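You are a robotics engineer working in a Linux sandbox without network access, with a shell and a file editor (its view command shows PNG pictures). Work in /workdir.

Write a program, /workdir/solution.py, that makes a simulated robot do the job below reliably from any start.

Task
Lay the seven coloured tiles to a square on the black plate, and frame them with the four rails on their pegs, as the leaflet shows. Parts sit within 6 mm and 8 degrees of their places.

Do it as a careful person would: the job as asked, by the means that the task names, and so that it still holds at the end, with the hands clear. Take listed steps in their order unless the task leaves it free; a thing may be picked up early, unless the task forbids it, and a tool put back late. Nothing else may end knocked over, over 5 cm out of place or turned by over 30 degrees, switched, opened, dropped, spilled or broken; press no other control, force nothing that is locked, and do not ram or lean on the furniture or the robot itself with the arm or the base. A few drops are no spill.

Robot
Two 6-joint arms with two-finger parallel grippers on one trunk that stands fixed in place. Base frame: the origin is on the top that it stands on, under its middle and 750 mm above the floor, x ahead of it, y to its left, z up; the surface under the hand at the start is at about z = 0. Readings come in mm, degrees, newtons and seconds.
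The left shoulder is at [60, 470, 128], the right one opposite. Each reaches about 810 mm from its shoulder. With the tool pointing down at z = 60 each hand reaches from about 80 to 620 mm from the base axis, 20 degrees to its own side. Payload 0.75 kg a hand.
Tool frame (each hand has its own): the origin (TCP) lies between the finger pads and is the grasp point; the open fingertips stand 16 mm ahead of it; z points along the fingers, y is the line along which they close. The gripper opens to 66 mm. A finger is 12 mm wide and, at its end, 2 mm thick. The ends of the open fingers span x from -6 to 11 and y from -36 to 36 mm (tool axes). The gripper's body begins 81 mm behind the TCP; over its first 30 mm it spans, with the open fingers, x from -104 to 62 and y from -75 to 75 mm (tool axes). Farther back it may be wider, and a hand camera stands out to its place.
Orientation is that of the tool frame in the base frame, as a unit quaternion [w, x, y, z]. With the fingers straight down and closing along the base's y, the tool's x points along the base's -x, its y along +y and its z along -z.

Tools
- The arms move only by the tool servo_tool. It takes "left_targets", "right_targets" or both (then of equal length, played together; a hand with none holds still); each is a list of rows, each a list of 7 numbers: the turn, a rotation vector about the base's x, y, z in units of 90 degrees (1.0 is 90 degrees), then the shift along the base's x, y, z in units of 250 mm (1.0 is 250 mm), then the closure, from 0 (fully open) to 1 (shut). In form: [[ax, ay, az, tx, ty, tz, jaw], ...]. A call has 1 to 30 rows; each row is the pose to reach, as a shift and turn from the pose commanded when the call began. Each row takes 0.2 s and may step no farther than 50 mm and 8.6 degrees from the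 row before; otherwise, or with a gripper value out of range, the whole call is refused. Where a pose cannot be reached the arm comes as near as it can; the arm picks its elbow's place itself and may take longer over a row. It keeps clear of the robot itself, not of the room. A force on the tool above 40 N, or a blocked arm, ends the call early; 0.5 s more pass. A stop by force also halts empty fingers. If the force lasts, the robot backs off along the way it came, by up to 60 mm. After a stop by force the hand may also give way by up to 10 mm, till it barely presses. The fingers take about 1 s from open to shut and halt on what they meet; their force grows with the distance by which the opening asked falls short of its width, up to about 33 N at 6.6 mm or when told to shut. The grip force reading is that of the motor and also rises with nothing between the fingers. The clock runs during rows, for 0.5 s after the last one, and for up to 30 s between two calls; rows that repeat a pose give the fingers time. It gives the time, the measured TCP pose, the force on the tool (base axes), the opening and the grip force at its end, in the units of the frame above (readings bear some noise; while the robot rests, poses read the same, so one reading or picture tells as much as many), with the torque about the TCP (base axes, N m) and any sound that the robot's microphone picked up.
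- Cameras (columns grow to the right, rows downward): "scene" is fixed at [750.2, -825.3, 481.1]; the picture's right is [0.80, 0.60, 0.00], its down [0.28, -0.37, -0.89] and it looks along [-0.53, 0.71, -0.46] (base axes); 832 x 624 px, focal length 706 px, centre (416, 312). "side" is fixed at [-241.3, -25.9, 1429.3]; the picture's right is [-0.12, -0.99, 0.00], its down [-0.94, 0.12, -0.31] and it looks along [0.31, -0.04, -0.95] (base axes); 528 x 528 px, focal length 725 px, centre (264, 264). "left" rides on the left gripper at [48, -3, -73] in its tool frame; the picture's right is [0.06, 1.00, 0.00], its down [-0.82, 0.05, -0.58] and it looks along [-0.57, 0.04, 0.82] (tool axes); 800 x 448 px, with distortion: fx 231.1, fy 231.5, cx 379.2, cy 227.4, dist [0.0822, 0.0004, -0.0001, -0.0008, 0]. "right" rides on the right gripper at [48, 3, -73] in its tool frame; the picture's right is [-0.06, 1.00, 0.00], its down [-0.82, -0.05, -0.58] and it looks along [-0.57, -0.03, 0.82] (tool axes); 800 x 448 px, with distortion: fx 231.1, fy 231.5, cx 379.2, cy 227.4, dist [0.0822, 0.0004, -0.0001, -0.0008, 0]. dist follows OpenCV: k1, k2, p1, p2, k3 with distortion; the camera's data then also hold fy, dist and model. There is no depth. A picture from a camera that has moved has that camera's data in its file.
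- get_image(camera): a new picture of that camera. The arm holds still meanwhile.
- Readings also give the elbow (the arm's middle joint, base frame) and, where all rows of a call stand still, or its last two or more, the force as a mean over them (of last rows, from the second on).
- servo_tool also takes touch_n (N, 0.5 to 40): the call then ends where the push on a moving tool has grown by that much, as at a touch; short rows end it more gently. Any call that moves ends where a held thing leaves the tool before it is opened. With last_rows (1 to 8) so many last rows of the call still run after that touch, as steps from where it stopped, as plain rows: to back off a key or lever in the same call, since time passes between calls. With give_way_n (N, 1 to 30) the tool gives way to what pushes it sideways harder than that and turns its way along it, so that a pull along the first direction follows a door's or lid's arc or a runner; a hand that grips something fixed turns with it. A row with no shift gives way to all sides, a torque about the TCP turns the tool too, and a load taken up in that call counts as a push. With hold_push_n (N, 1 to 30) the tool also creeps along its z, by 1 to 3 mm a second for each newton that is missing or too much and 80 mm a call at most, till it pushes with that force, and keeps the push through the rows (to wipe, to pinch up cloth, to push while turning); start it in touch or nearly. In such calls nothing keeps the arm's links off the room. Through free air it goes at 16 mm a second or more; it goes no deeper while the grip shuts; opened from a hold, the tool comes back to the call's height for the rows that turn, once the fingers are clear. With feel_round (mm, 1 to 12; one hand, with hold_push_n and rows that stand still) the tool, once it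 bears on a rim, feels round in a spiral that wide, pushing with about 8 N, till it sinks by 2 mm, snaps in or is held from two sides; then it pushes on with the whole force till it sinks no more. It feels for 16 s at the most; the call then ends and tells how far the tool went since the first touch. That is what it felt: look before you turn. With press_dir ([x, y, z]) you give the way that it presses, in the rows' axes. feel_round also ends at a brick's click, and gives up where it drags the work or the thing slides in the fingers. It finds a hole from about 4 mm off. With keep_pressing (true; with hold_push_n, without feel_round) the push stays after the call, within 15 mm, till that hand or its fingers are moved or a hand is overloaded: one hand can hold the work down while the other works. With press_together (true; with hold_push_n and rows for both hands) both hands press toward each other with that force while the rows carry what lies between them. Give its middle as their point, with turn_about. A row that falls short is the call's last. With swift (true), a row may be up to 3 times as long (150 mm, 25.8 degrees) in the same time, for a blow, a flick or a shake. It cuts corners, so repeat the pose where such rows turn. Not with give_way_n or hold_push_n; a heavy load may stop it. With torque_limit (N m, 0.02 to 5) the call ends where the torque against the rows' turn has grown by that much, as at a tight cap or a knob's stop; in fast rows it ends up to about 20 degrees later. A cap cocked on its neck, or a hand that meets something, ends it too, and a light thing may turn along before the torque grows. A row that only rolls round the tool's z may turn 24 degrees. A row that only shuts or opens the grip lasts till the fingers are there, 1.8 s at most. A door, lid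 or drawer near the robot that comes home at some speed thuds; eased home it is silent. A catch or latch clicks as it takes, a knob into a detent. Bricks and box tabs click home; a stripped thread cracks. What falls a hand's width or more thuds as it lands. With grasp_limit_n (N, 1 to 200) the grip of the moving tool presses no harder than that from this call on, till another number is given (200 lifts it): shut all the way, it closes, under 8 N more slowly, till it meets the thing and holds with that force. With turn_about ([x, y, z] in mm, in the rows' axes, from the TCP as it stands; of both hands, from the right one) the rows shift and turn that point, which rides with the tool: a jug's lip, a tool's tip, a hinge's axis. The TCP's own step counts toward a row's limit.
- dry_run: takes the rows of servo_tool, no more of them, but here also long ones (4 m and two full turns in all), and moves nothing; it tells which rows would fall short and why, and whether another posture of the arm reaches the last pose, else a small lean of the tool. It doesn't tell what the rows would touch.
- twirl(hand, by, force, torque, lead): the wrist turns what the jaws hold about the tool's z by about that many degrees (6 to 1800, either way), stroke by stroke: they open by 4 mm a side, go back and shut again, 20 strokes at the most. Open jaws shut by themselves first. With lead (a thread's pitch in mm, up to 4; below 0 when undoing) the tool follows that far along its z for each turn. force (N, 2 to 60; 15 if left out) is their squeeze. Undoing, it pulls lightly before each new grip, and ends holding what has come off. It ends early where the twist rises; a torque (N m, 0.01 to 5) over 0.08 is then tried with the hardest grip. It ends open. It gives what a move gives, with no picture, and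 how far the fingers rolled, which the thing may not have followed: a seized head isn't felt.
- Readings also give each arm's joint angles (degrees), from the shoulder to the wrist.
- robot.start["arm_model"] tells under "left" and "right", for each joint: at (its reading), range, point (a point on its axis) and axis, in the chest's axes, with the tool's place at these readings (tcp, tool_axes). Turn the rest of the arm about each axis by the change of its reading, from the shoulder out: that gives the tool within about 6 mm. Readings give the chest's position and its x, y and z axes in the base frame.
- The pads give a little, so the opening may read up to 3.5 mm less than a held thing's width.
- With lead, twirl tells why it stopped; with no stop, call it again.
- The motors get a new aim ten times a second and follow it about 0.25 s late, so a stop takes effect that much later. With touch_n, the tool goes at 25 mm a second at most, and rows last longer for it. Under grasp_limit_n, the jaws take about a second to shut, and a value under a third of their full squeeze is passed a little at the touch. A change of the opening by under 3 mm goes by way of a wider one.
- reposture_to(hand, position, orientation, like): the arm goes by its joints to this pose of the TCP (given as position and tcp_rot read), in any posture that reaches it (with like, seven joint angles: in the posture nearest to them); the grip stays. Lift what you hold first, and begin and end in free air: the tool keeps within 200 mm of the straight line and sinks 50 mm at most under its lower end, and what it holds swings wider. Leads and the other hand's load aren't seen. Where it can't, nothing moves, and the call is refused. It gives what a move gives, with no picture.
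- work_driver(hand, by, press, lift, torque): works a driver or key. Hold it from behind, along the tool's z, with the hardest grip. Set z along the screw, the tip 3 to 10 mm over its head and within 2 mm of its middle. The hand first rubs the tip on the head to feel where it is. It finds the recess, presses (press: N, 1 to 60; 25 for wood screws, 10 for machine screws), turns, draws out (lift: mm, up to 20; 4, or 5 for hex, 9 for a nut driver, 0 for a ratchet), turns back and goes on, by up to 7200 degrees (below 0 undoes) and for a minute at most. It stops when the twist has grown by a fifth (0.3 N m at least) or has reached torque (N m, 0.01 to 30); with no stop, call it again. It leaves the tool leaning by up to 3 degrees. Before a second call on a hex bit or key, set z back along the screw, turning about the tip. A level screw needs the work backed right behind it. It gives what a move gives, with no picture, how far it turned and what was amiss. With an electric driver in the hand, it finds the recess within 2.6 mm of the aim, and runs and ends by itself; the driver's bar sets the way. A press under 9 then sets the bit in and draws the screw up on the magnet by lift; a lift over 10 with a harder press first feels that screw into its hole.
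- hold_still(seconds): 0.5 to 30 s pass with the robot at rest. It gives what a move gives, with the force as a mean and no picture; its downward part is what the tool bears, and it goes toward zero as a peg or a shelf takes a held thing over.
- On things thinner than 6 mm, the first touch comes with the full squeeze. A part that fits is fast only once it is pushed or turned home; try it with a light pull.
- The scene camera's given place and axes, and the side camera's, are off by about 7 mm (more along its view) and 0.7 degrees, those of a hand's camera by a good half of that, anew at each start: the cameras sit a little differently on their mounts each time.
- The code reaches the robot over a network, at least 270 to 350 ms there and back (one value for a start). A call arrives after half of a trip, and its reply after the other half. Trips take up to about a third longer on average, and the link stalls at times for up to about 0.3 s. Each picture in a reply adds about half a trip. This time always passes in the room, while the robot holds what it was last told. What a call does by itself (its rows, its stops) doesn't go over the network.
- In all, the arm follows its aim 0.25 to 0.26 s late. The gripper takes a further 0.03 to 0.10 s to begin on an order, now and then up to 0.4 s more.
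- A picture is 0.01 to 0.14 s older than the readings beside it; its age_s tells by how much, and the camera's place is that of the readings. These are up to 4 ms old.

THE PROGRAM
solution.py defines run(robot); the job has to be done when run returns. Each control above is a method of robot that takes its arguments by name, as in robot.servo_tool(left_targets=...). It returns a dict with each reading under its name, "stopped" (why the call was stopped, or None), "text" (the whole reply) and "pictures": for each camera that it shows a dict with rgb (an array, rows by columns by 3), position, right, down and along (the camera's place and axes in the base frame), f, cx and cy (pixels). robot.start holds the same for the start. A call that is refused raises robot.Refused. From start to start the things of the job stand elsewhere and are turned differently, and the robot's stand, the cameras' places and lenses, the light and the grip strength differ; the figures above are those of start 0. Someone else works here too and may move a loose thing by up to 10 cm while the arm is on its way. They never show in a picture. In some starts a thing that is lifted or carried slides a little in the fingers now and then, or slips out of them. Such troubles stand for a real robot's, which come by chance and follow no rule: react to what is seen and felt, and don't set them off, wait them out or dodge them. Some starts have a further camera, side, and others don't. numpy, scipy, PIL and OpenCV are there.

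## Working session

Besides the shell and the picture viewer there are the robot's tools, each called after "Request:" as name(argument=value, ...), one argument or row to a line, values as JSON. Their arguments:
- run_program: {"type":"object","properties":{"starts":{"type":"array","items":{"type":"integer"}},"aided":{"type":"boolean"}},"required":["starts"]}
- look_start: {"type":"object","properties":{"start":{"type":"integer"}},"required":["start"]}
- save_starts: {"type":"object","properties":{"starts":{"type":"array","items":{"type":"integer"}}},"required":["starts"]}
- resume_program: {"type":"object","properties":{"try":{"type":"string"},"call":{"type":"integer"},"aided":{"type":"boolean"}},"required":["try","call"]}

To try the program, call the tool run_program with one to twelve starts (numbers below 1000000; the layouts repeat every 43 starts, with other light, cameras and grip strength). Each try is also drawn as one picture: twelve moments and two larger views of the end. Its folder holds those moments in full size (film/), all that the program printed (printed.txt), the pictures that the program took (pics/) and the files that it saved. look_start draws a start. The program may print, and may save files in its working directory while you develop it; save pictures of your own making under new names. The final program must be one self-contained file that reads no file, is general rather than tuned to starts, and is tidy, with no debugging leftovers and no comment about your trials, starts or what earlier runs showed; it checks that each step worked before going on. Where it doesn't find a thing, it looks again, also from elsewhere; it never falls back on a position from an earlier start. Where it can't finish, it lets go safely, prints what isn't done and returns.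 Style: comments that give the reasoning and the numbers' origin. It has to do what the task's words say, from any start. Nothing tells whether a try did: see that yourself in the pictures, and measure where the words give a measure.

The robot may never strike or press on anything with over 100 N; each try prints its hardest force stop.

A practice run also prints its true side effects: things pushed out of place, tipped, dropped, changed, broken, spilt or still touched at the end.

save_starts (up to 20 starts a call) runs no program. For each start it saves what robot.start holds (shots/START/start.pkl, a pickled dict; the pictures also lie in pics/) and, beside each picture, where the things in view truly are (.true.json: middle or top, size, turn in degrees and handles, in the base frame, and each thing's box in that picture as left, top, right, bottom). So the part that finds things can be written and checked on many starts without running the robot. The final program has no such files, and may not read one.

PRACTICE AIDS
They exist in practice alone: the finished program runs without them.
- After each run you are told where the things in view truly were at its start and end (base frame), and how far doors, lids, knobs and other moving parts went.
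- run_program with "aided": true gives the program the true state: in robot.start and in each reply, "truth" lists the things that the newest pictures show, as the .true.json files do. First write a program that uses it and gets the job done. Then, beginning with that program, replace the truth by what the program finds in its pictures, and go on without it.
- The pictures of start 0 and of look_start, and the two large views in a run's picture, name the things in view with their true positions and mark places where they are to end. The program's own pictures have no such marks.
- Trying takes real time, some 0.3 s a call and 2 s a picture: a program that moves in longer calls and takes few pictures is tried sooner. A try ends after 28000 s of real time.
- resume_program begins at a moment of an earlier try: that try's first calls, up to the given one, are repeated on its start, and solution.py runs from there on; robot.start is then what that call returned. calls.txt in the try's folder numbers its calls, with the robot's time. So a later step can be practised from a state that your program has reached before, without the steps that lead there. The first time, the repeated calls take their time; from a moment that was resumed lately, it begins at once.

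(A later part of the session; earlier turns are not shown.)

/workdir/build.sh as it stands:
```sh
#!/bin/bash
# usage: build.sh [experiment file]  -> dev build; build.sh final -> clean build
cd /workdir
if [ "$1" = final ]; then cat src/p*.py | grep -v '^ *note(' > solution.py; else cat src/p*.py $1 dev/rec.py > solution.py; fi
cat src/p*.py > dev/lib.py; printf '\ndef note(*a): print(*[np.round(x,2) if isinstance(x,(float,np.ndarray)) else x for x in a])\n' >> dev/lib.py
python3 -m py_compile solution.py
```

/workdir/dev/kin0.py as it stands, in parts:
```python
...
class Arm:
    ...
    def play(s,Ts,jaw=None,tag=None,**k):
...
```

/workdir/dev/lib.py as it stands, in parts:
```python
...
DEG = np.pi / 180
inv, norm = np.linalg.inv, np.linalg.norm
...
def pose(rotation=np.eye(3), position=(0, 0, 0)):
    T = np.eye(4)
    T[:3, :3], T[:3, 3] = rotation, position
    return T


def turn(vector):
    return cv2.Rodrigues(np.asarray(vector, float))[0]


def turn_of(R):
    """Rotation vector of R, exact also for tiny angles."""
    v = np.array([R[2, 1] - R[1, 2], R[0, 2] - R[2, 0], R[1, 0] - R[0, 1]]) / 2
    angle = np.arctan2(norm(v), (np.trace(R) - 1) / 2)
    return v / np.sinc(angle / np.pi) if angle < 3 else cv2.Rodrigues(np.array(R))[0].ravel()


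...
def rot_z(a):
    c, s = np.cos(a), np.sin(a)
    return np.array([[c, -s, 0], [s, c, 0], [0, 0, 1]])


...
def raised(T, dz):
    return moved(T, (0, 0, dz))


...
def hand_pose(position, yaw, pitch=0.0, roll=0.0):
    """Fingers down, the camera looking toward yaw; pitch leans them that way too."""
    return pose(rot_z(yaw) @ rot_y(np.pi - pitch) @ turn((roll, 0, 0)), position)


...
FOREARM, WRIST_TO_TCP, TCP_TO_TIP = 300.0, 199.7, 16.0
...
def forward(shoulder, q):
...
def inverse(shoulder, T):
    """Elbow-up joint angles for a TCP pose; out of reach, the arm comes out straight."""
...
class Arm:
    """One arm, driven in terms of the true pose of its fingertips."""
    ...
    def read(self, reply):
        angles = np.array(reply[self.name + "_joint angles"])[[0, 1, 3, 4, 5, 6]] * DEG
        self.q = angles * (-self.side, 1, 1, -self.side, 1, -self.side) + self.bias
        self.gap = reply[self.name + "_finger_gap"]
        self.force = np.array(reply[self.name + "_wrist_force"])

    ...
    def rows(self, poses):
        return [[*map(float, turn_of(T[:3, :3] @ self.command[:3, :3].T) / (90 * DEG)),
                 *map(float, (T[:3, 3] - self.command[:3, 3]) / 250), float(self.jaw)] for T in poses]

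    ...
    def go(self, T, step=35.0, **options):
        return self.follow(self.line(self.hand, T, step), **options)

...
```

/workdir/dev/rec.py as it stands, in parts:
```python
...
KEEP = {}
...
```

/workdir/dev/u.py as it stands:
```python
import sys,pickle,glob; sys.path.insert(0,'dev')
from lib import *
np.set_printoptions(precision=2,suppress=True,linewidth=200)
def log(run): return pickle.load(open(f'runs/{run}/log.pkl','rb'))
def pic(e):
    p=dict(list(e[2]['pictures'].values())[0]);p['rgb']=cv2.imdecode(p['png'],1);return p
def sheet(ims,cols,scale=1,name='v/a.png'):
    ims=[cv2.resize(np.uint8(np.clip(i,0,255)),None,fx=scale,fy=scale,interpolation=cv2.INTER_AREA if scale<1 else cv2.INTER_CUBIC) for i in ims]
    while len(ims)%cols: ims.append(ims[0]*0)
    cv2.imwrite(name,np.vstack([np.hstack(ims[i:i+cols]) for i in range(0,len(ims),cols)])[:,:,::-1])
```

```bash
cd /workdir && cat >> dev/u.py <<'E'
def joints(L,name):
    """(call, commanded q, read q, rows) per servo call of one arm"""
    side=1 if name=='left' else -1;sh=np.array([60,470*side,128.])
    rq=lambda r:np.array(r[name+'_joint angles'])[[0,1,3,4,5,6]]*DEG*(-side,1,1,-side,1,-side)
    C=forward(sh,rq(L[0][2]));out=[]
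    for i,e in enumerate(L):
        if e[0]=='servo_tool' and name+'_targets' in e[1]:
            Ts=[pose(turn(np.array(r[:3])*90*DEG)@C[:3,:3],C[:3,3]+np.array(r[3:6])*250) for r in e[1][name+'_targets']];C=Ts[-1]
            out.append((i,inverse(sh,C)/DEG,rq(e[2])/DEG,np.array([inverse(sh,T) for T in Ts])/DEG,e[2]))
    return out
E
python3 - <<'E'
import sys; sys.path.insert(0,'dev')
from u import *
for run,name in (('012_start14','left'),('012_start36','right')):
    L=log(run);J=joints(L,name);K=pickle.load(open(f'runs/{run}/keep.pkl','rb'))
    c=[i for i,t in K['tags'].items() if t=='p45'][0 if name=='left' else 1]
    k=[n for n,j in enumerate(J) if j[0]==c-1][0]
    for n in range(k-1,k+20):
        i,qc,q,_,r=J[n];print(i,'dcmd',np.clip(qc-J[n-1][1],-9,9),'dq',np.clip(q-J[n-1][2],-9,9).round(1),'e',qc-q)
E
grep -A14 "plate \[" runs/012_start18/notes.txt | head -16 | cut -c1-150
```

```text
63 dcmd [-9.    9.   -9.    0.66 -9.   -9.  ] dq [-9.   9.  -9.   1.4 -9.  -9. ] e [-0.32  0.92 -1.1   0.65  0.31 -0.49]
64 dcmd [ 0.63  1.94  4.52 -0.93 -6.69  0.2 ] dq [ 0.5  1.9  3.8 -0.8 -6.3  0.2] e [-0.19  0.96 -0.37  0.52 -0.09 -0.48]
66 dcmd [-0.23  2.62  2.85  0.07 -5.22  0.09] dq [-0.1  2.2  3.7 -0.1 -6.  -0.1] e [-0.32  1.39 -1.22  0.69  0.69 -0.29]
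67 dcmd [ 0.02  0.42 -1.07  0.25  0.98  0.03] dq [-0.1  0.7 -1.   0.3  1.3  0.2] e [-0.19  1.1  -1.29  0.64  0.37 -0.46]
68 dcmd [ 0.14 -2.16  0.44 -0.28 -0.7  -0.38] dq [ 0.  -0.4 -0.1  0.  -0.6 -0.3] e [-0.06 -0.66 -0.75  0.36  0.27 -0.54]
70 dcmd [ 0.1   2.17 -0.76 -0.16  0.5   0.29] dq [ 0.1  0.4 -0.1 -0.3  0.4  0. ] e [-0.05  1.11 -1.41  0.5   0.37 -0.25]
71 dcmd [ 0.    0.01 -0.12  0.28 -0.29  0.12] dq [ 0.   0.2 -0.5  0.2  0.1  0. ] e [-0.05  0.92 -1.03  0.58 -0.02 -0.13]
72 dcmd [ 0.   -1.77  0.66 -0.15 -0.2   0.12] dq [ 0.   0.  -0.1  0.   0.   0. ] e [-0.05 -0.85 -0.27  0.43 -0.22 -0.01]
73 dcmd [-0.72 -0.01  0.16 -0.07 -0.06 -0.87] dq [-0.5 -0.1  0.3  0.  -0.2 -0.5] e [-0.27 -0.76 -0.41  0.36 -0.08 -0.38]
74 dcmd [ 0.15  1.77 -0.76 -0.06  0.58  0.53] dq [ 0.   0.   0.  -0.2  0.1  0.4] e [-0.11  1.   -1.17  0.5   0.4  -0.25]
75 dcmd [ 0.13  0.09 -0.14  0.26  0.04 -0.41] dq [ 0.   0.   0.   0.2  0.  -0.3] e [ 0.01  1.09 -1.31  0.56  0.44 -0.36]
76 dcmd [ 0.39 -1.97  1.11 -0.15 -0.63  0.57] dq [ 0.4 -0.2  0.3  0.   0.   0.4] e [ 0.   -0.67 -0.5   0.41 -0.19 -0.18]
77 dcmd [-0.05  1.85 -0.9  -0.08 -0.11  0.01] dq [ 0.1  0.   0.1 -0.2 -0.5  0.3] e [-0.15  1.18 -1.5   0.53  0.2  -0.48]
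78 dcmd [-0.23  0.09 -0.19  0.26  0.63 -0.46] dq [ 0.   0.2 -0.1  0.   0.2 -0.4] e [-0.38  1.07 -1.58  0.79  0.63 -0.54]
79 dcmd [-0.11  0.36  1.42  0.14 -1.14  0.27] dq [-0.1  0.3  0.7  0.2 -0.9  0.1] e [-0.39  1.13 -0.87  0.73  0.39 -0.37]
80 dcmd [-0.01  0.31 -0.88 -0.21 -0.25  0.  ] dq [-0.1  0.1 -0.3  0.1  0.   0.3] e [-0.3   1.34 -1.45  0.42  0.14 -0.66]
81 dcmd [ 0.3   0.16  0.85 -0.05 -0.29 -0.17] dq [ 0.   0.1 -0.1  0.  -0.1  0.1] e [-0.01  1.4  -0.5   0.37 -0.05 -0.94]
82 dcmd [ 0.    0.25  0.19  0.   -0.44 -0.  ] dq [ 0.   0.   0.  -0.1 -0.1  0.3] e [-0.01  1.65 -0.31  0.47 -0.39 -1.24]
84 dcmd [ 0.   -0.41 -0.32 -0.    0.74  0.  ] dq [ 0.   0.   0.   0.   0.  -0.3] e [-0.01  1.24 -0.63  0.47  0.34 -0.93]
85 dcmd [ 0.8   0.78 -2.09 -0.    0.83  0.97] dq [ 0.3  0.7 -1.3 -0.2  0.9  1. ] e [ 0.49  1.32 -1.43  0.67  0.28 -0.96]
86 dcmd [ 0.79  0.81 -1.43  0.2   0.62  0.79] dq [ 0.6  0.6 -1.   0.1  0.3  0.6] e [ 0.68  1.52 -1.86  0.77  0.6  -0.77]
98 dcmd [ 9.    9.   -9.    0.08  9.    7.53] dq [ 9.   9.  -9.   0.   9.   8.6] e [ 0.48  1.08 -2.4  -1.04  0.98  0.15]
99 dcmd [-1.03 -3.81  9.   -0.1  -9.   -1.04] dq [-0.9 -1.2  9.  -0.1 -8.5 -1. ] e [ 0.35 -1.53 -0.42 -1.04 -0.4   0.1 ]
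101 dcmd [ 0.02 -0.08  7.65  0.12 -7.72 -0.03] dq [ 0.  -0.2  6.7  0.  -7.2 -0.4] e [ 0.36 -1.41  0.53 -0.92 -0.91  0.48]
102 dcmd [ 0.01 -0.8   1.07  0.09 -0.58  0.54] dq [ 0.   0.   0.6  0.  -0.4  0.2] e [ 0.38 -2.21  1.   -0.83 -1.09  0.81]
103 dcmd [ 0.01 -0.36  0.47  0.09 -0.18  0.17] dq [ 0.  -0.9  1.6  0.3 -1.   0.1] e [ 0.39 -1.67 -0.13 -1.04 -0.27  0.88]
105 dcmd [ 0.02  2.37 -2.42 -0.33  1.51 -0.09] dq [ 0.   0.7 -2.1 -0.3  1.5  0.2] e [ 0.41  0.01 -0.45 -1.07 -0.27  0.59]
106 dcmd [ 0.02  0.38 -0.06  0.21 -0.38 -0.3 ] dq [ 0.   0.5 -0.3  0.   0.   0. ] e [ 0.43 -0.11 -0.21 -0.86 -0.65  0.29]
107 dcmd [ 0.02 -1.65  0.49  0.09 -0.19 -0.13] dq [ 0.   0.1  0.2  0.  -0.3 -0.2] e [ 0.45 -1.86  0.07 -0.77 -0.53  0.36]
108 dcmd [ 0.17  2.44 -2.    0.09  1.22  0.59] dq [ 0.2  0.4 -1.1  0.1  0.7  0.7] e [ 0.42  0.18 -0.83 -0.78 -0.01  0.26]
109 dcmd [-0.2   0.29 -0.61 -0.04  0.25 -0.71] dq [ 0.   0.4 -0.8  0.1  0.6 -0.5] e [ 0.23  0.06 -0.64 -0.92 -0.36  0.05]
110 dcmd [-0.1  -2.04  0.9  -0.27 -0.54 -0.04] dq [ 0.   0.  -0.1  0.   0.  -0.4] e [ 0.13 -1.98  0.36 -1.19 -0.9   0.4 ]
111 dcmd [-0.4  -0.8   1.61 -0.11 -0.98  0.18] dq [-0.4 -0.9  1.8 -0.1 -1.5  0. ] e [ 0.12 -1.87  0.17 -1.2  -0.38  0.59]
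112 dcmd [-0.    2.04 -1.   -0.01  0.71  0.09] dq [-0.1 -0.1 -0.2 -0.1  0.3  0.2] e [ 0.22  0.27 -0.63 -1.11  0.03  0.47]
113 dcmd [ 0.3   0.2   0.06  0.33  0.22 -0.31] dq [ 0.1  0.7 -0.9 -0.1  0.6 -0.1] e [ 0.42 -0.23  0.33 -0.69 -0.35  0.27]
114 dcmd [-0.   -1.93  1.77  0.19 -1.53 -0.04] dq [ 0.  -0.2  1.5  0.4 -1.4  0. ] e [ 0.42 -1.96  0.6  -0.89 -0.48  0.23]
115 dcmd [-0.    0.63  0.51 -0.43 -0.41 -0.04] dq [ 0.  -0.2  0.5 -0.1 -0.1 -0.4] e [ 0.41 -1.13  0.61 -1.22 -0.79  0.59]
116 dcmd [-0.    1.22  0.23 -0.   -0.31  0.25] dq [ 0.  -0.1  0.1  0.  -0.1 -0.1] e [ 0.41  0.18  0.74 -1.22 -1.    0.94]
117 dcmd [-0.    0.13  0.33 -0.   -0.46  0.  ] dq [ 0.  -0.1  0.4  0.  -0.3  0. ] e [ 0.41  0.41  0.67 -1.22 -1.16  0.94]
119 dcmd [ 0.01 -0.21 -0.97  0.    0.95 -0.  ] dq [ 0.   0.  -0.1  0.   0.1  0.5] e [ 0.42  0.2  -0.19 -1.22 -0.31  0.44]
120 dcmd [-0.91  1.31 -2.54  0.    1.23 -0.96] dq [-0.1  1.4 -2.7  0.   1.7 -1. ] e [-0.39  0.11 -0.03 -1.22 -0.77  0.48]
121 dcmd [-0.7   1.47 -2.84  0.    1.37 -0.71] dq [-0.5  1.7 -3.3  0.   1.5 -0.8] e [-0.59 -0.12  0.43 -1.22 -0.9   0.57]
[32] plate [335.   5.] 0.0 0.76
[34] left 0 0 None miss [-2.75 -2.99 -9.85] n 107 [-17.26   6.32   7.57  -3.45   2.45   2.52]
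[36] left 55 0 None miss [-0.47  1.89  5.18] n 81 [-11.95   1.05   6.58  -0.99  -6.55  -0.49]
[38] left -55 0 None miss [0.32 1.2  0.06] n 101 [-1.65  1.8  -2.42 -0.21  0.78  0.04]
[41] left 100 0 None miss [-0.58  2.19  0.23] n 103 [ 3.46  2.18 -0.44  0.62  0.26  0.23]
[44] left -100 0 None miss [-0.85  0.66 -2.99] n 70 [ 0.1   0.56  0.4   0.48  0.36 -0.02]
[46] left 25 0 None miss [ 1.92 -0.05 -7.28] n 97 [ 0.71 -0.14 -0.12  0.4   0.09  0.17]
[49] right 0 0 None miss [ -0.37   0.2  -12.05] n 85 [ 10.48 -23.75   6.78  -0.15  -6.53  -2.5 ]
[51] right 55 0 None miss [-0.02  0.61  5.11] n 132 [ 3.04  7.07 -9.54 -1.72  2.15  1.71]
[53] right -55 0 None miss [ 0.43 -1.71 -2.63] n 105 [-3.49 -2.83 11.05 -0.3   1.34  0.8 ]
[56] right 100 0 None miss [-1.5   0.68  0.15] n 93 [  3.36  -2.55 -11.72  -0.13   0.2    0.24]
[59] right -100 0 None miss [ 1.59 -2.22  0.46] n 86 [-6.52  1.22 12.48 -4.43 -2.88 -3.15]
[61] right 25 0 None miss [-0.04 -1.18 -5.73] n 76 [-0.11  6.67 -5.66 -1.13 -0.02  0.28]
[62] plate [323.01  28.57] -0.47 res [1.82 2.83 6.19 3.14 3.72 4.2 ]
[62] left [-1.17  0.29  0.24  3.76  1.26  1.58 -0.84  0.48 -1.41  0.96 -0.31  0.49  0.02 -0.06  0.01] lag [-1.08 -0.99  0.85  0.72 -1.77 -0.53 -0.78  
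[62] right [-0.88  0.08 -0.12  5.06 -0.44 -0.31  0.84 -0.48 -2.64 -1.04  2.96  0.71 -0.01  0.48 -0.  ] lag [ 0.42 -0.83  0.04 -0.9  -0.91  0.74  0.61 
```

```bash
cd /workdir && cat > dev/x3.py <<'E'

def run(robot):
    arms = [Arm(robot, n) for n in ("left", "right")]
    rng = np.random.default_rng(0); KEEP['rep'] = out = []
    def both(aims):
        k = {}
        for a, A in zip(arms, aims):
            Ts = [forward(a.shoulder, q) for q in A]; k[a.name + '_targets'] = a.rows(Ts); a.command = Ts[-1]
        r = robot.servo_tool(**k)
        for a in arms: a.read(r)
        return r
    for a in arms: a.go(hand_pose((300, 440 * a.side, 200), -30 * DEG * a.side), step=45)
    lat = np.array([1.0, 0, 0, 1.5, 0, 1.5]) * DEG; ver = np.array([0, 1.5, 1.5, 0, -3, 0]) * DEG
    V = {'v1': [(1, 1), (0, 1.0), (0, 1), (0, 0)],
         'v2': [(1, 1), (0.3, 1), (0, 1), (0, .3), (0, 0)],
         'v3': [(1, 1), (0.3, 1), (0, 1), (0, .55), (0, .2), (0, 0)],
         'all': [(1, 1), (1, 1), (.3, .3), (0, 0)],
         'big': [(1, 1), (0.5, 1.7), (0, 1.7), (0, 1), (0, .4), (0, 0)],
         'slow': [(1, 1), (.5, 1.3), (0, 1.3), (0, 1.05), (0, .8), (0, .6), (0, .4), (0, .2), (0, 0)]}
    for r in (550, 400):
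        q0 = []
        for a in arms:
            az = -35 * DEG * a.side
            T = hand_pose(a.shoulder * (1, 1, 0) + (r * np.cos(az) - (r > 500) * 0, r * np.sin(az), 60), az - 10 * DEG * a.side)
            az = -58 * DEG * a.side if r > 500 and a.side > 0 else az
            if r > 500 and a.side < 0: az = 0.0
            T = hand_pose(a.shoulder * (1, 1, 0) + (r * np.cos(az), r * np.sin(az), 75), az - 10 * DEG * a.side)
            a.go(raised(T, 60), step=45); a.go(T); q0.append(inverse(a.shoulder, a.command))
        for name, shape in V.items():
            for i in range(6):
                qs = [q + rng.uniform(-.4, .4, 6) * DEG for q in q0]
                both([[q - l * lat - v * ver for l, v in shape] for q in qs])
                for a, q in zip(arms, qs): out.append((r, name, a.name, q, a.q, forward(a.shoulder, a.q)[:3, 3] - forward(a.shoulder, q)[:3, 3]))
E
./build.sh dev/x3.py; cat > dev/b9.py <<'E'
from u import *
import collections
S=collections.defaultdict(list)
for run in sorted(glob.glob(f'runs/{sys.argv[1]}_*')):
    O=pickle.load(open(run+'/keep.pkl','rb'))['rep']
    for key in dict.fromkeys(o[:3] for o in O):
        o=[x for x in O if x[:3]==key];E=np.array([x[3]-x[4] for x in o])/DEG;P=np.array([x[5] for x in o])@rot_z(o[0][3][0])
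        S[key[:2]].append(np.r_[P.std(0,ddof=1),E.std(0,ddof=1)])
for k,v in S.items(): v=np.array(v);print(k,'rms r,t,z',np.sqrt((v[:,:3]**2).mean(0)),'max',v[:,:3].max(0),'joints',np.sqrt((v[:,3:]**2).mean(0)))
E
```

```text
(no output)
```

Request:
run_program(
  starts=[36,14,9],
)

```text
start 36: the program ran to its end; ended at 163 s after 82 calls; force stops 0; side effects: none; picture: runs/013_start36/film.png
truly, at the start (base frame, mm): frame rail middle [266.0, -207.0, 14.0], turned 13.0 degrees; frame rail middle [361.0, -125.0, 16.0], turned 89.0 degrees; frame rail middle [415.0, -160.0, 16.0], turned -90.0 degrees; frame rail middle [465.0, -160.0, 16.0], turned -90.0 degrees; large triangle tile middle [118.0, 287.0, 3.0], turned 32.0 degrees; large triangle tile middle [447.0, 363.0, 3.0], turned -65.0 degrees; small triangle tile middle [173.0, -157.0, 3.0], turned 155.0 degrees; small triangle tile middle [236.0, 274.0, 3.0], turned -6.0 degrees; parallelogram tile middle [199.0, -88.0, 3.0], turned -95.0 degrees; medium triangle tile middle [379.0, 229.0, 3.0], turned -99.0 degrees; square tile middle [126.0, 125.0, 3.0], turned -174.0 degrees; frame plate middle [330.0, 75.0, 11.0], turned -90.0 degrees; rail board middle [390.0, -160.0, 5.0], turned -90.0 degrees; colour reader middle [300.0, -375.0, 14.0], turned -90.0 degrees; colour reader switch middle [335.0, -417.0, 33.0], turned to -12.0 degrees (shut -12.0, open 12.0); read button middle [266.0, -417.0, 34.0], slid to -0.0 (shut 0.0, open 3.0)
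truly, at the end (base frame, mm): frame rail middle [266.0, -207.0, 14.0], turned 13.0 degrees; frame rail middle [361.0, -125.0, 16.0], turned 89.0 degrees; frame rail middle [415.0, -160.0, 16.0], turned -90.0 degrees; frame rail middle [465.0, -160.0, 16.0], turned -90.0 degrees; large triangle tile middle [118.0, 287.0, 3.0], turned 32.0 degrees; large triangle tile middle [447.0, 363.0, 3.0], turned -65.0 degrees; small triangle tile middle [173.0, -157.0, 3.0], turned 155.0 degrees; small triangle tile middle [236.0, 274.0, 3.0], turned -6.0 degrees; parallelogram tile middle [199.0, -88.0, 3.0], turned -95.0 degrees; medium triangle tile middle [379.0, 229.0, 3.0], turned -99.0 degrees; square tile middle [126.0, 125.0, 3.0], turned -174.0 degrees; rail board middle [390.0, -160.0, 5.0], turned -90.0 degrees; colour reader middle [300.0, -375.0, 14.0], turned -90.0 degrees; frame plate middle [330.0, 75.0, 11.0], turned -90.0 degrees; colour reader switch middle [335.0, -417.0, 33.0], turned to -12.0 degrees (shut -12.0, open 12.0); turntable switch middle [449.0, -420.0, 27.0], turned to -12.0 degrees (shut -12.0, open 12.0)
truly, parts that move: colour reader switch turns from -12 (shut) to 12 (open) degrees: -12 at the start, -12 to -12 on the way, -12 at the end; read button slides from 0 (shut) to 3 (open) mm: -0 at the start, -0 to -0 on the way, -0 at the end; turntable plate turns from 0 (shut) to 360 (open) degrees: -0 at the start, -0 to -0 on the way, -0 at the end; turntable switch turns from -12 (shut) to 12 (open) degrees: -12 at the start, -12 to -12 on the way, -12 at the end

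start 14: the program ran to its end; ended at 167 s after 82 calls; force stops 0; side effects: none; picture: runs/013_start14/film.png
truly, at the start (base frame, mm): frame rail middle [315.0, -210.0, 16.0], turned -90.0 degrees; frame rail middle [365.0, -210.0, 16.0], turned -90.0 degrees; frame rail middle [124.0, -28.0, 6.0], turned 137.0 degrees; frame rail middle [547.0, -236.0, 12.0], turned 10.0 degrees; large triangle tile middle [230.0, 255.0, 3.0], turned -161.0 degrees; large triangle tile middle [472.0, 318.0, 3.0], turned 163.0 degrees; small triangle tile middle [174.0, -141.0, 3.0], turned 112.0 degrees; small triangle tile middle [339.0, 246.0, 3.0], turned -64.0 degrees; parallelogram tile middle [152.0, -323.0, 3.0], turned 159.0 degrees; medium triangle tile middle [389.0, 203.0, 3.0], turned 104.0 degrees; square tile middle [128.0, 173.0, 3.0], turned 89.0 degrees; frame plate middle [330.0, 25.0, 11.0], turned -90.0 degrees; rail board middle [390.0, -210.0, 5.0], turned -90.0 degrees; tangram leaflet middle [595.0, 10.0, 133.0], turned -90.0 degrees; colour reader middle [300.0, -425.0, 14.0], turned -90.0 degrees; read button middle [266.0, -467.0, 34.0], slid to -0.0 (shut 0.0, open 3.0)
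truly, at the end (base frame, mm): frame rail middle [315.0, -210.0, 16.0], turned -90.0 degrees; frame rail middle [365.0, -210.0, 16.0], turned -90.0 degrees; frame rail middle [124.0, -28.0, 6.0], turned 137.0 degrees; frame rail middle [547.0, -236.0, 12.0], turned 10.0 degrees; large triangle tile middle [230.0, 255.0, 3.0], turned -161.0 degrees; large triangle tile middle [472.0, 318.0, 3.0], turned 163.0 degrees; small triangle tile middle [174.0, -141.0, 3.0], turned 112.0 degrees; small triangle tile middle [339.0, 246.0, 3.0], turned -64.0 degrees; parallelogram tile middle [152.0, -323.0, 3.0], turned 159.0 degrees; medium triangle tile middle [389.0, 203.0, 3.0], turned 104.0 degrees; square tile middle [128.0, 173.0, 3.0], turned 89.0 degrees; rail board middle [390.0, -210.0, 5.0], turned -90.0 degrees; wooden cube middle [415.0, 425.0, 15.0], turned -78.0 degrees; colour reader middle [300.0, -425.0, 14.0], turned -90.0 degrees; wooden cube middle [490.0, 440.0, 15.0], turned -40.0 degrees; frame plate middle [330.0, 25.0, 11.0], turned -90.0 degrees
truly, parts that move: read button slides from 0 (shut) to 3 (open) mm: -0 at the start, -0 to -0 on the way, -0 at the end; colour reader switch turns from -12 (shut) to 12 (open) degrees: -12 at the start, -12 to -12 on the way, -12 at the end; turntable plate turns from 0 (shut) to 360 (open) degrees: -0 at the start, -0 to -0 on the way, -0 at the end; turntable switch turns from -12 (shut) to 12 (open) degrees: -12 at the start, -12 to -12 on the way, -12 at the end

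start 9: the program ran to its end; ended at 165 s after 82 calls; force stops 0; side effects: none; picture: runs/013_start9/film.png
truly, at the start (base frame, mm): frame rail middle [84.0, -89.0, 6.0], turned -103.0 degrees; frame rail middle [227.0, -129.0, 14.0], turned 0.0 degrees; frame rail middle [345.0, -221.0, 16.0], turned 75.0 degrees; frame rail middle [397.0, -163.0, 16.0], turned 89.0 degrees; large triangle tile middle [129.0, 307.0, 3.0], turned 1.0 degrees; large triangle tile middle [443.0, 297.0, 3.0], turned -75.0 degrees; small triangle tile middle [166.0, -197.0, 3.0], turned -50.0 degrees; small triangle tile middle [259.0, 279.0, 3.0], turned 94.0 degrees; parallelogram tile middle [154.0, -263.0, 3.0], turned -89.0 degrees; medium triangle tile middle [302.0, 198.0, 3.0], turned -77.0 degrees; square tile middle [112.0, 29.0, 3.0], turned -172.0 degrees; frame plate middle [280.0, 25.0, 11.0], turned -90.0 degrees; tangram leaflet middle [545.0, 10.0, 133.0], turned -90.0 degrees; rail board middle [340.0, -210.0, 5.0], turned -90.0 degrees; colour reader middle [250.0, -425.0, 14.0], turned -90.0 degrees; colour reader switch middle [285.0, -467.0, 33.0], turned to -12.0 degrees (shut -12.0, open 12.0)
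truly, at the end (base frame, mm): frame rail middle [84.0, -89.0, 6.0], turned -103.0 degrees; frame rail middle [227.0, -129.0, 14.0], turned 0.0 degrees; frame rail middle [345.0, -221.0, 16.0], turned 75.0 degrees; frame rail middle [397.0, -163.0, 16.0], turned 89.0 degrees; large triangle tile middle [129.0, 307.0, 3.0], turned 1.0 degrees; large triangle tile middle [443.0, 297.0, 3.0], turned -75.0 degrees; small triangle tile middle [166.0, -197.0, 3.0], turned -50.0 degrees; small triangle tile middle [259.0, 279.0, 3.0], turned 94.0 degrees; parallelogram tile middle [154.0, -263.0, 3.0], turned -89.0 degrees; medium triangle tile middle [302.0, 198.0, 3.0], turned -77.0 degrees; square tile middle [112.0, 29.0, 3.0], turned -172.0 degrees; rail board middle [340.0, -210.0, 5.0], turned -90.0 degrees; wooden cube middle [365.0, 425.0, 15.0], turned -78.0 degrees; wooden cube middle [440.0, 440.0, 15.0], turned -40.0 degrees; turntable switch middle [399.0, -470.0, 27.0], turned to -12.0 degrees (shut -12.0, open 12.0); colour reader middle [250.0, -425.0, 14.0], turned -90.0 degrees
truly, parts that move: colour reader switch turns from -12 (shut) to 12 (open) degrees: -12 at the start, -12 to -12 on the way, -12 at the end; read button slides from 0 (shut) to 3 (open) mm: -0 at the start, -0 to -0 on the way, -0 at the end; turntable switch turns from -12 (shut) to 12 (open) degrees: -12 at the start, -12 to -12 on the way, -12 at the end; turntable plate turns from 0 (shut) to 360 (open) degrees: -0 at the start, -0 to -0 on the way, -0 at the end
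```

```bash
cd /workdir && python3 dev/b9.py 013; cat runs/013_*/notes.txt
```

```text
(550, 'v1') rms r,t,z [0.98 0.95 2.58] max [1.28 1.47 3.84] joints [0.11 0.36 0.58 0.12 0.31 0.15]
(550, 'v2') rms r,t,z [0.57 0.68 2.36] max [1.03 1.01 3.49] joints [0.09 0.22 0.36 0.11 0.26 0.15]
(550, 'v3') rms r,t,z [0.7  0.91 1.85] max [1.05 1.21 2.64] joints [0.09 0.19 0.4  0.12 0.26 0.14]
(550, 'all') rms r,t,z [0.69 0.62 2.32] max [0.75 0.76 2.89] joints [0.07 0.19 0.49 0.11 0.33 0.14]
(550, 'big') rms r,t,z [0.71 0.69 0.7 ] max [1.11 0.92 1.  ] joints [0.09 0.22 0.39 0.13 0.24 0.11]
(550, 'slow') rms r,t,z [0.48 0.63 1.04] max [0.61 0.81 1.5 ] joints [0.08 0.19 0.36 0.12 0.25 0.14]
(400, 'v1') rms r,t,z [0.62 0.7  0.8 ] max [0.84 1.01 1.25] joints [0.11 0.12 0.18 0.11 0.16 0.18]
(400, 'v2') rms r,t,z [0.49 0.57 0.68] max [0.71 0.76 0.97] joints [0.09 0.12 0.15 0.11 0.13 0.19]
(400, 'v3') rms r,t,z [0.55 0.53 0.63] max [0.66 0.68 1.08] joints [0.08 0.1  0.15 0.11 0.16 0.16]
(400, 'all') rms r,t,z [0.72 0.56 0.73] max [1.04 0.81 1.02] joints [0.11 0.16 0.21 0.14 0.18 0.17]
(400, 'big') rms r,t,z [0.72 0.69 0.57] max [0.96 1.02 0.71] joints [0.11 0.15 0.19 0.11 0.16 0.2 ]
(400, 'slow') rms r,t,z [0.49 0.53 0.52] max [0.63 0.81 0.63] joints [0.09 0.12 0.16 0.13 0.15 0.14]
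[82] real 155.08 cpu 0.21
[82] real 154.56 cpu 0.21
[82] real 157.12 cpu 0.21
```

```bash
cd /workdir && cat > dev/c1.py <<'E'
from u import *
def jac(sh,q):
    T=forward(sh,q);J=[]
    for j in range(6):
        d=np.zeros(6);d[j]=1e-5;U=forward(sh,q+d);J.append(np.r_[U[:3,3]-T[:3,3],turn_of(U[:3,:3]@T[:3,:3].T)]/1e-5)
    return np.array(J).T
res=[]
for run in sorted(glob.glob('runs/012_*')):
    L=log(run[5:]);K=pickle.load(open(run+'/keep.pkl','rb'))
    for n,name in enumerate(('left','right')):
        J=joints(L,name);sh=np.array([60,470*(1-2*n),128.]);A=[];b=[]
        c0=[i for i,t in K['tags'].items() if t=='p45'];c0=c0[n] if len(c0)==2 else 999
        for k in range(1,len(J)):
            i,qc,q,rows,r=J[k]
            if c0<i<c0+22 or len(rows)<3 or q[2]<30: continue
            d=rows[-1]-rows[-3];h=np.clip(d/0.4,-1,1);Q=q*DEG
            Ji=inv(jac(sh,Q))/DEG;w=forward(sh,Q);w=w[:3,3]-w[:3,2]*WRIST_TO_TCP-sh;r_=np.hypot(*w[:2])/500;fs=np.sin(Q[1]+Q[2]);ws=np.sin(Q[1]+Q[2]+Q[4])
            for j in range(6):
                if abs(h[j])<1: continue
                f=np.zeros(18);f[:6]=Ji[j]*[1,1,1,DEG,DEG,DEG];f[6+j]=h[j]
                if j==1: f[12]=r_;f[15]=h[j]*(r_-1)
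                if j==2: f[13]=fs
                if j==4: f[14]=ws;f[16]=np.cos(Q[5])
                if j==3: f[17]=np.sin(Q[5])
                A.append(f);b.append(qc[j]-q[j])
        A=np.array(A);b=np.array(b);x=np.linalg.solve(A.T@A+1e-3*np.eye(18),A.T@b);res.append(np.r_[x,np.std(A@x-b)])
res=np.array(res);print('c(6) play(6) sagS sagE sagW playS_r w_cos r_sin rms');print(np.median(res,0));print(res.std(0))
E
python3 dev/c1.py
```

```text
c(6) play(6) sagS sagE sagW playS_r w_cos r_sin rms
[ 0.82 -1.22 -9.95  0.11 -0.3   0.01  0.14  1.16  0.64  0.19  0.21 -0.05 -1.44 -0.76  0.3   1.72  1.35  1.11  0.52]
[4.1  6.98 6.68 0.8  3.2  2.85 0.57 0.56 0.57 2.09 1.12 0.43 0.24 0.77 0.58 1.87 2.75 2.14 2.27]
```

```bash
cd /workdir && sed -i 's/Ji=inv(jac(sh,Q))\/DEG;/Ji=inv(jac(sh,Q))\/DEG;Ji[:,3:]=Ji[:,3:]@forward(sh,Q)[:3,:3];/; s/if c0<i<c0+22 or len(rows)<3 or q\[2\]<30: continue/if c0<i<c0+22 or len(rows)<3 or q[2]<35 or i>62+0*c0: continue/; s/1e-3\*np.eye/1e-2*np.eye/' dev/c1.py && python3 dev/c1.py
```

```text
c(6) play(6) sagS sagE sagW playS_r w_cos r_sin rms
[ 0.4   0.22 -6.55 -0.56  0.72 -0.02  0.16  1.01  0.54  0.24  0.29  0.22 -1.14 -0.27 -0.37  1.22 -0.17 -0.03  0.18]
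[1.12 1.29 1.93 1.07 1.59 2.86 0.26 0.61 0.44 1.07 0.79 0.42 0.66 0.77 2.18 2.47 0.59 2.49 1.81]
```

```bash
cd /workdir && ls && ls src dev runs && wc -l src/*.py && cat build.sh && cat src/p1_geometry.py
```

```text
__pycache__
build.sh
dev
pics
runs
sheet.py
shots
solution.py
src
start0
tab.py
v
dev:
a1.py
a10.py
a11.py
a12.py
a13.py
a2.py
a3.py
a4.py
a5.py
a6.py
a7.py
a8.py
a9.py
b1.py
b2.py
b3.py
b4.py
b5.py
b6.py
b7.py
b8.py
b9.py
c1.py
col.pkl
e1.py
e2.py
e3.py
fobs.pkl
kin0.py
lib.py
pl.pkl
rec.py
u.py
vis0.py
x1.py
x2.py
x3.py

runs:
002_start1
005_start0
006_start0
007_start0
007_start4
008_start2
008_start3
008_start8
008_start9
009_start17
009_start3
009_start8
009_start9
010_start3
010_start8
010_start9
011_start10
012_start13
012_start14
012_start16
012_start18
012_start23
012_start24
012_start29
012_start36
012_start42
012_start45
012_start6
012_start9
013_start14
013_start36
013_start9

src:
p1_geometry.py
p2_camera.py
p3_arm.py
p4_plate.py
  157 src/p1_geometry.py
  164 src/p2_camera.py
  119 src/p3_arm.py
  137 src/p4_plate.py
  577 total
#!/bin/bash
# usage: build.sh [experiment file]  -> dev build; build.sh final -> clean build
cd /workdir
if [ "$1" = final ]; then cat src/p*.py | grep -v '^ *note(' > solution.py; else cat src/p*.py $1 dev/rec.py > solution.py; fi
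cat src/p*.py > dev/lib.py; printf '\ndef note(*a): print(*[np.round(x,2) if isinstance(x,(float,np.ndarray)) else x for x in a])\n' >> dev/lib.py
python3 -m py_compile solution.py
"""Lay the tangram on its plate and frame it, in the leaflet's order.

Units are mm and radians; a pose is a 4 x 4 matrix. The arms are soft and their
readings are off by degrees, so the program first calibrates each arm and its
hand camera against the fingers and the plate. It then measures every part from
close by, sets it down near its place and slides it home with the fingertips.
"""
import cv2
import numpy as np
from scipy.optimize import least_squares

DEG = np.pi / 180
inv, norm = np.linalg.inv, np.linalg.norm


class Trouble(Exception):
    """A step did not work out; the caller may look again and repeat it."""


# ------------------------------------------------------------------ geometry

def pose(rotation=np.eye(3), position=(0, 0, 0)):
    T = np.eye(4)
    T[:3, :3], T[:3, 3] = rotation, position
    return T


def turn(vector):
    return cv2.Rodrigues(np.asarray(vector, float))[0]


def turn_of(R):
    """Rotation vector of R, exact also for tiny angles."""
    v = np.array([R[2, 1] - R[1, 2], R[0, 2] - R[2, 0], R[1, 0] - R[0, 1]]) / 2
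    angle = np.arctan2(norm(v), (np.trace(R) - 1) / 2)
    return v / np.sinc(angle / np.pi) if angle < 3 else cv2.Rodrigues(np.array(R))[0].ravel()


def rot_y(a):
    c, s = np.cos(a), np.sin(a)
    return np.array([[c, 0, s], [0, 1, 0], [-s, 0, c]])


def rot_z(a):
    c, s = np.cos(a), np.sin(a)
    return np.array([[c, -s, 0], [s, c, 0], [0, 0, 1]])


def twist(six):
    return pose(turn(six[3:]), six[:3])


def twist_of(T):
    return np.r_[T[:3, 3], turn_of(T[:3, :3])]


def flat(x, y, yaw=0.0, z=0.0):
    return pose(rot_z(yaw), (x, y, z))


def moved(T, shift):
    return pose(T[:3, :3], T[:3, 3] + shift)


def raised(T, dz):
    return moved(T, (0, 0, dz))


def apply(T, points):
    return np.asarray(points) @ T[:3, :3].T + T[:3, 3]


def at_height(points, z):
    points = np.asarray(points, float)
    return np.c_[points, np.full(len(points), z)]


def wrap(angle, period=2 * np.pi):
    return (angle + period / 2) % period - period / 2


def unit(v):
    return v / (norm(v, axis=-1, keepdims=True) + 1e-12)


def yaw_of(T):
    return np.arctan2(T[1, 0] - T[0, 1], T[0, 0] + T[1, 1])


def tilt_of(T):
    return np.arccos(min(1.0, abs(T[2, 2])))


def level(T):
    return flat(T[0, 3], T[1, 3], yaw_of(T), T[2, 3])


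def box(x0, x1, y0, y1):
    return np.array([[x0, y0], [x1, y0], [x1, y1], [x0, y1]], float)


def normals(polygon):
    """Outward normals of a convex, anticlockwise polygon; side i starts at corner i."""
    sides = np.roll(polygon, -1, axis=0) - polygon
    return unit(np.c_[sides[:, 1], -sides[:, 0]])


def outside(points, polygon):
    """How far each point lies beyond the polygon's sides (below 0: inside)."""
    n = normals(polygon)
    return (points[..., :2] @ n.T - np.sum(polygon * n, axis=1)).max(axis=-1)


def gap_between(a, b):
    """Widest gap along any side's normal of two convex polygons (below 0: overlap)."""
    def one_way(p, q):
        n = normals(p)
        return ((q @ n.T).min(axis=0) - np.sum(p * n, axis=1)).max()
    return max(one_way(a, b), one_way(b, a))


DOWN = pose(rot_y(np.pi))


def hand_pose(position, yaw, pitch=0.0, roll=0.0):
    """Fingers down, the camera looking toward yaw; pitch leans them that way too."""
    return pose(rot_z(yaw) @ rot_y(np.pi - pitch) @ turn((roll, 0, 0)), position)


# ---------------------------------------------------------------- kinematics
# Link sizes and joint ranges are those of robot.start["arm_model"].

UPPER_ARM = np.array([59.55, 0.0, 300.0])
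FOREARM, WRIST_TO_TCP, TCP_TO_TIP = 300.0, 199.7, 16.0
JOINT_LOW = np.array([-170, -100, 24, -170, 8, -168]) * DEG     # elbow: 13 deg short of straight
JOINT_HIGH = np.array([170, 67, 172, 170, 123, 168]) * DEG


def forward(shoulder, q):
    R = rot_z(q[0]) @ rot_y(q[1])
    p = shoulder + R @ UPPER_ARM
    R = R @ rot_y(q[2])
    p = p + R[:, 2] * FOREARM
    R = R @ rot_z(q[3]) @ rot_y(q[4]) @ rot_z(q[5])
    return pose(R, p + R[:, 2] * WRIST_TO_TCP)


def inverse(shoulder, T):
    """Elbow-up joint angles for a TCP pose; out of reach, the arm comes out straight."""
    w = T[:3, 3] - T[:3, 2] * WRIST_TO_TCP - shoulder
    upper, crank = norm(UPPER_ARM), np.arctan2(UPPER_ARM[0], UPPER_ARM[2])
    bend = np.arccos(np.clip((w @ w - upper ** 2 - FOREARM ** 2) / (2 * upper * FOREARM), -1, 1))
    lean = np.arctan2(norm(w[:2]), w[2]) - np.arctan2(FOREARM * np.sin(bend), upper + FOREARM * np.cos(bend))
    waist = np.arctan2(w[1], w[0])
    M = (rot_z(waist) @ rot_y(lean + bend)).T @ T[:3, :3]
    return np.array([waist, lean - crank, bend + crank, np.arctan2(M[1, 2], M[0, 2]),
                     np.arccos(np.clip(M[2, 2], -1, 1)), np.arctan2(M[2, 1], -M[2, 0])])
```

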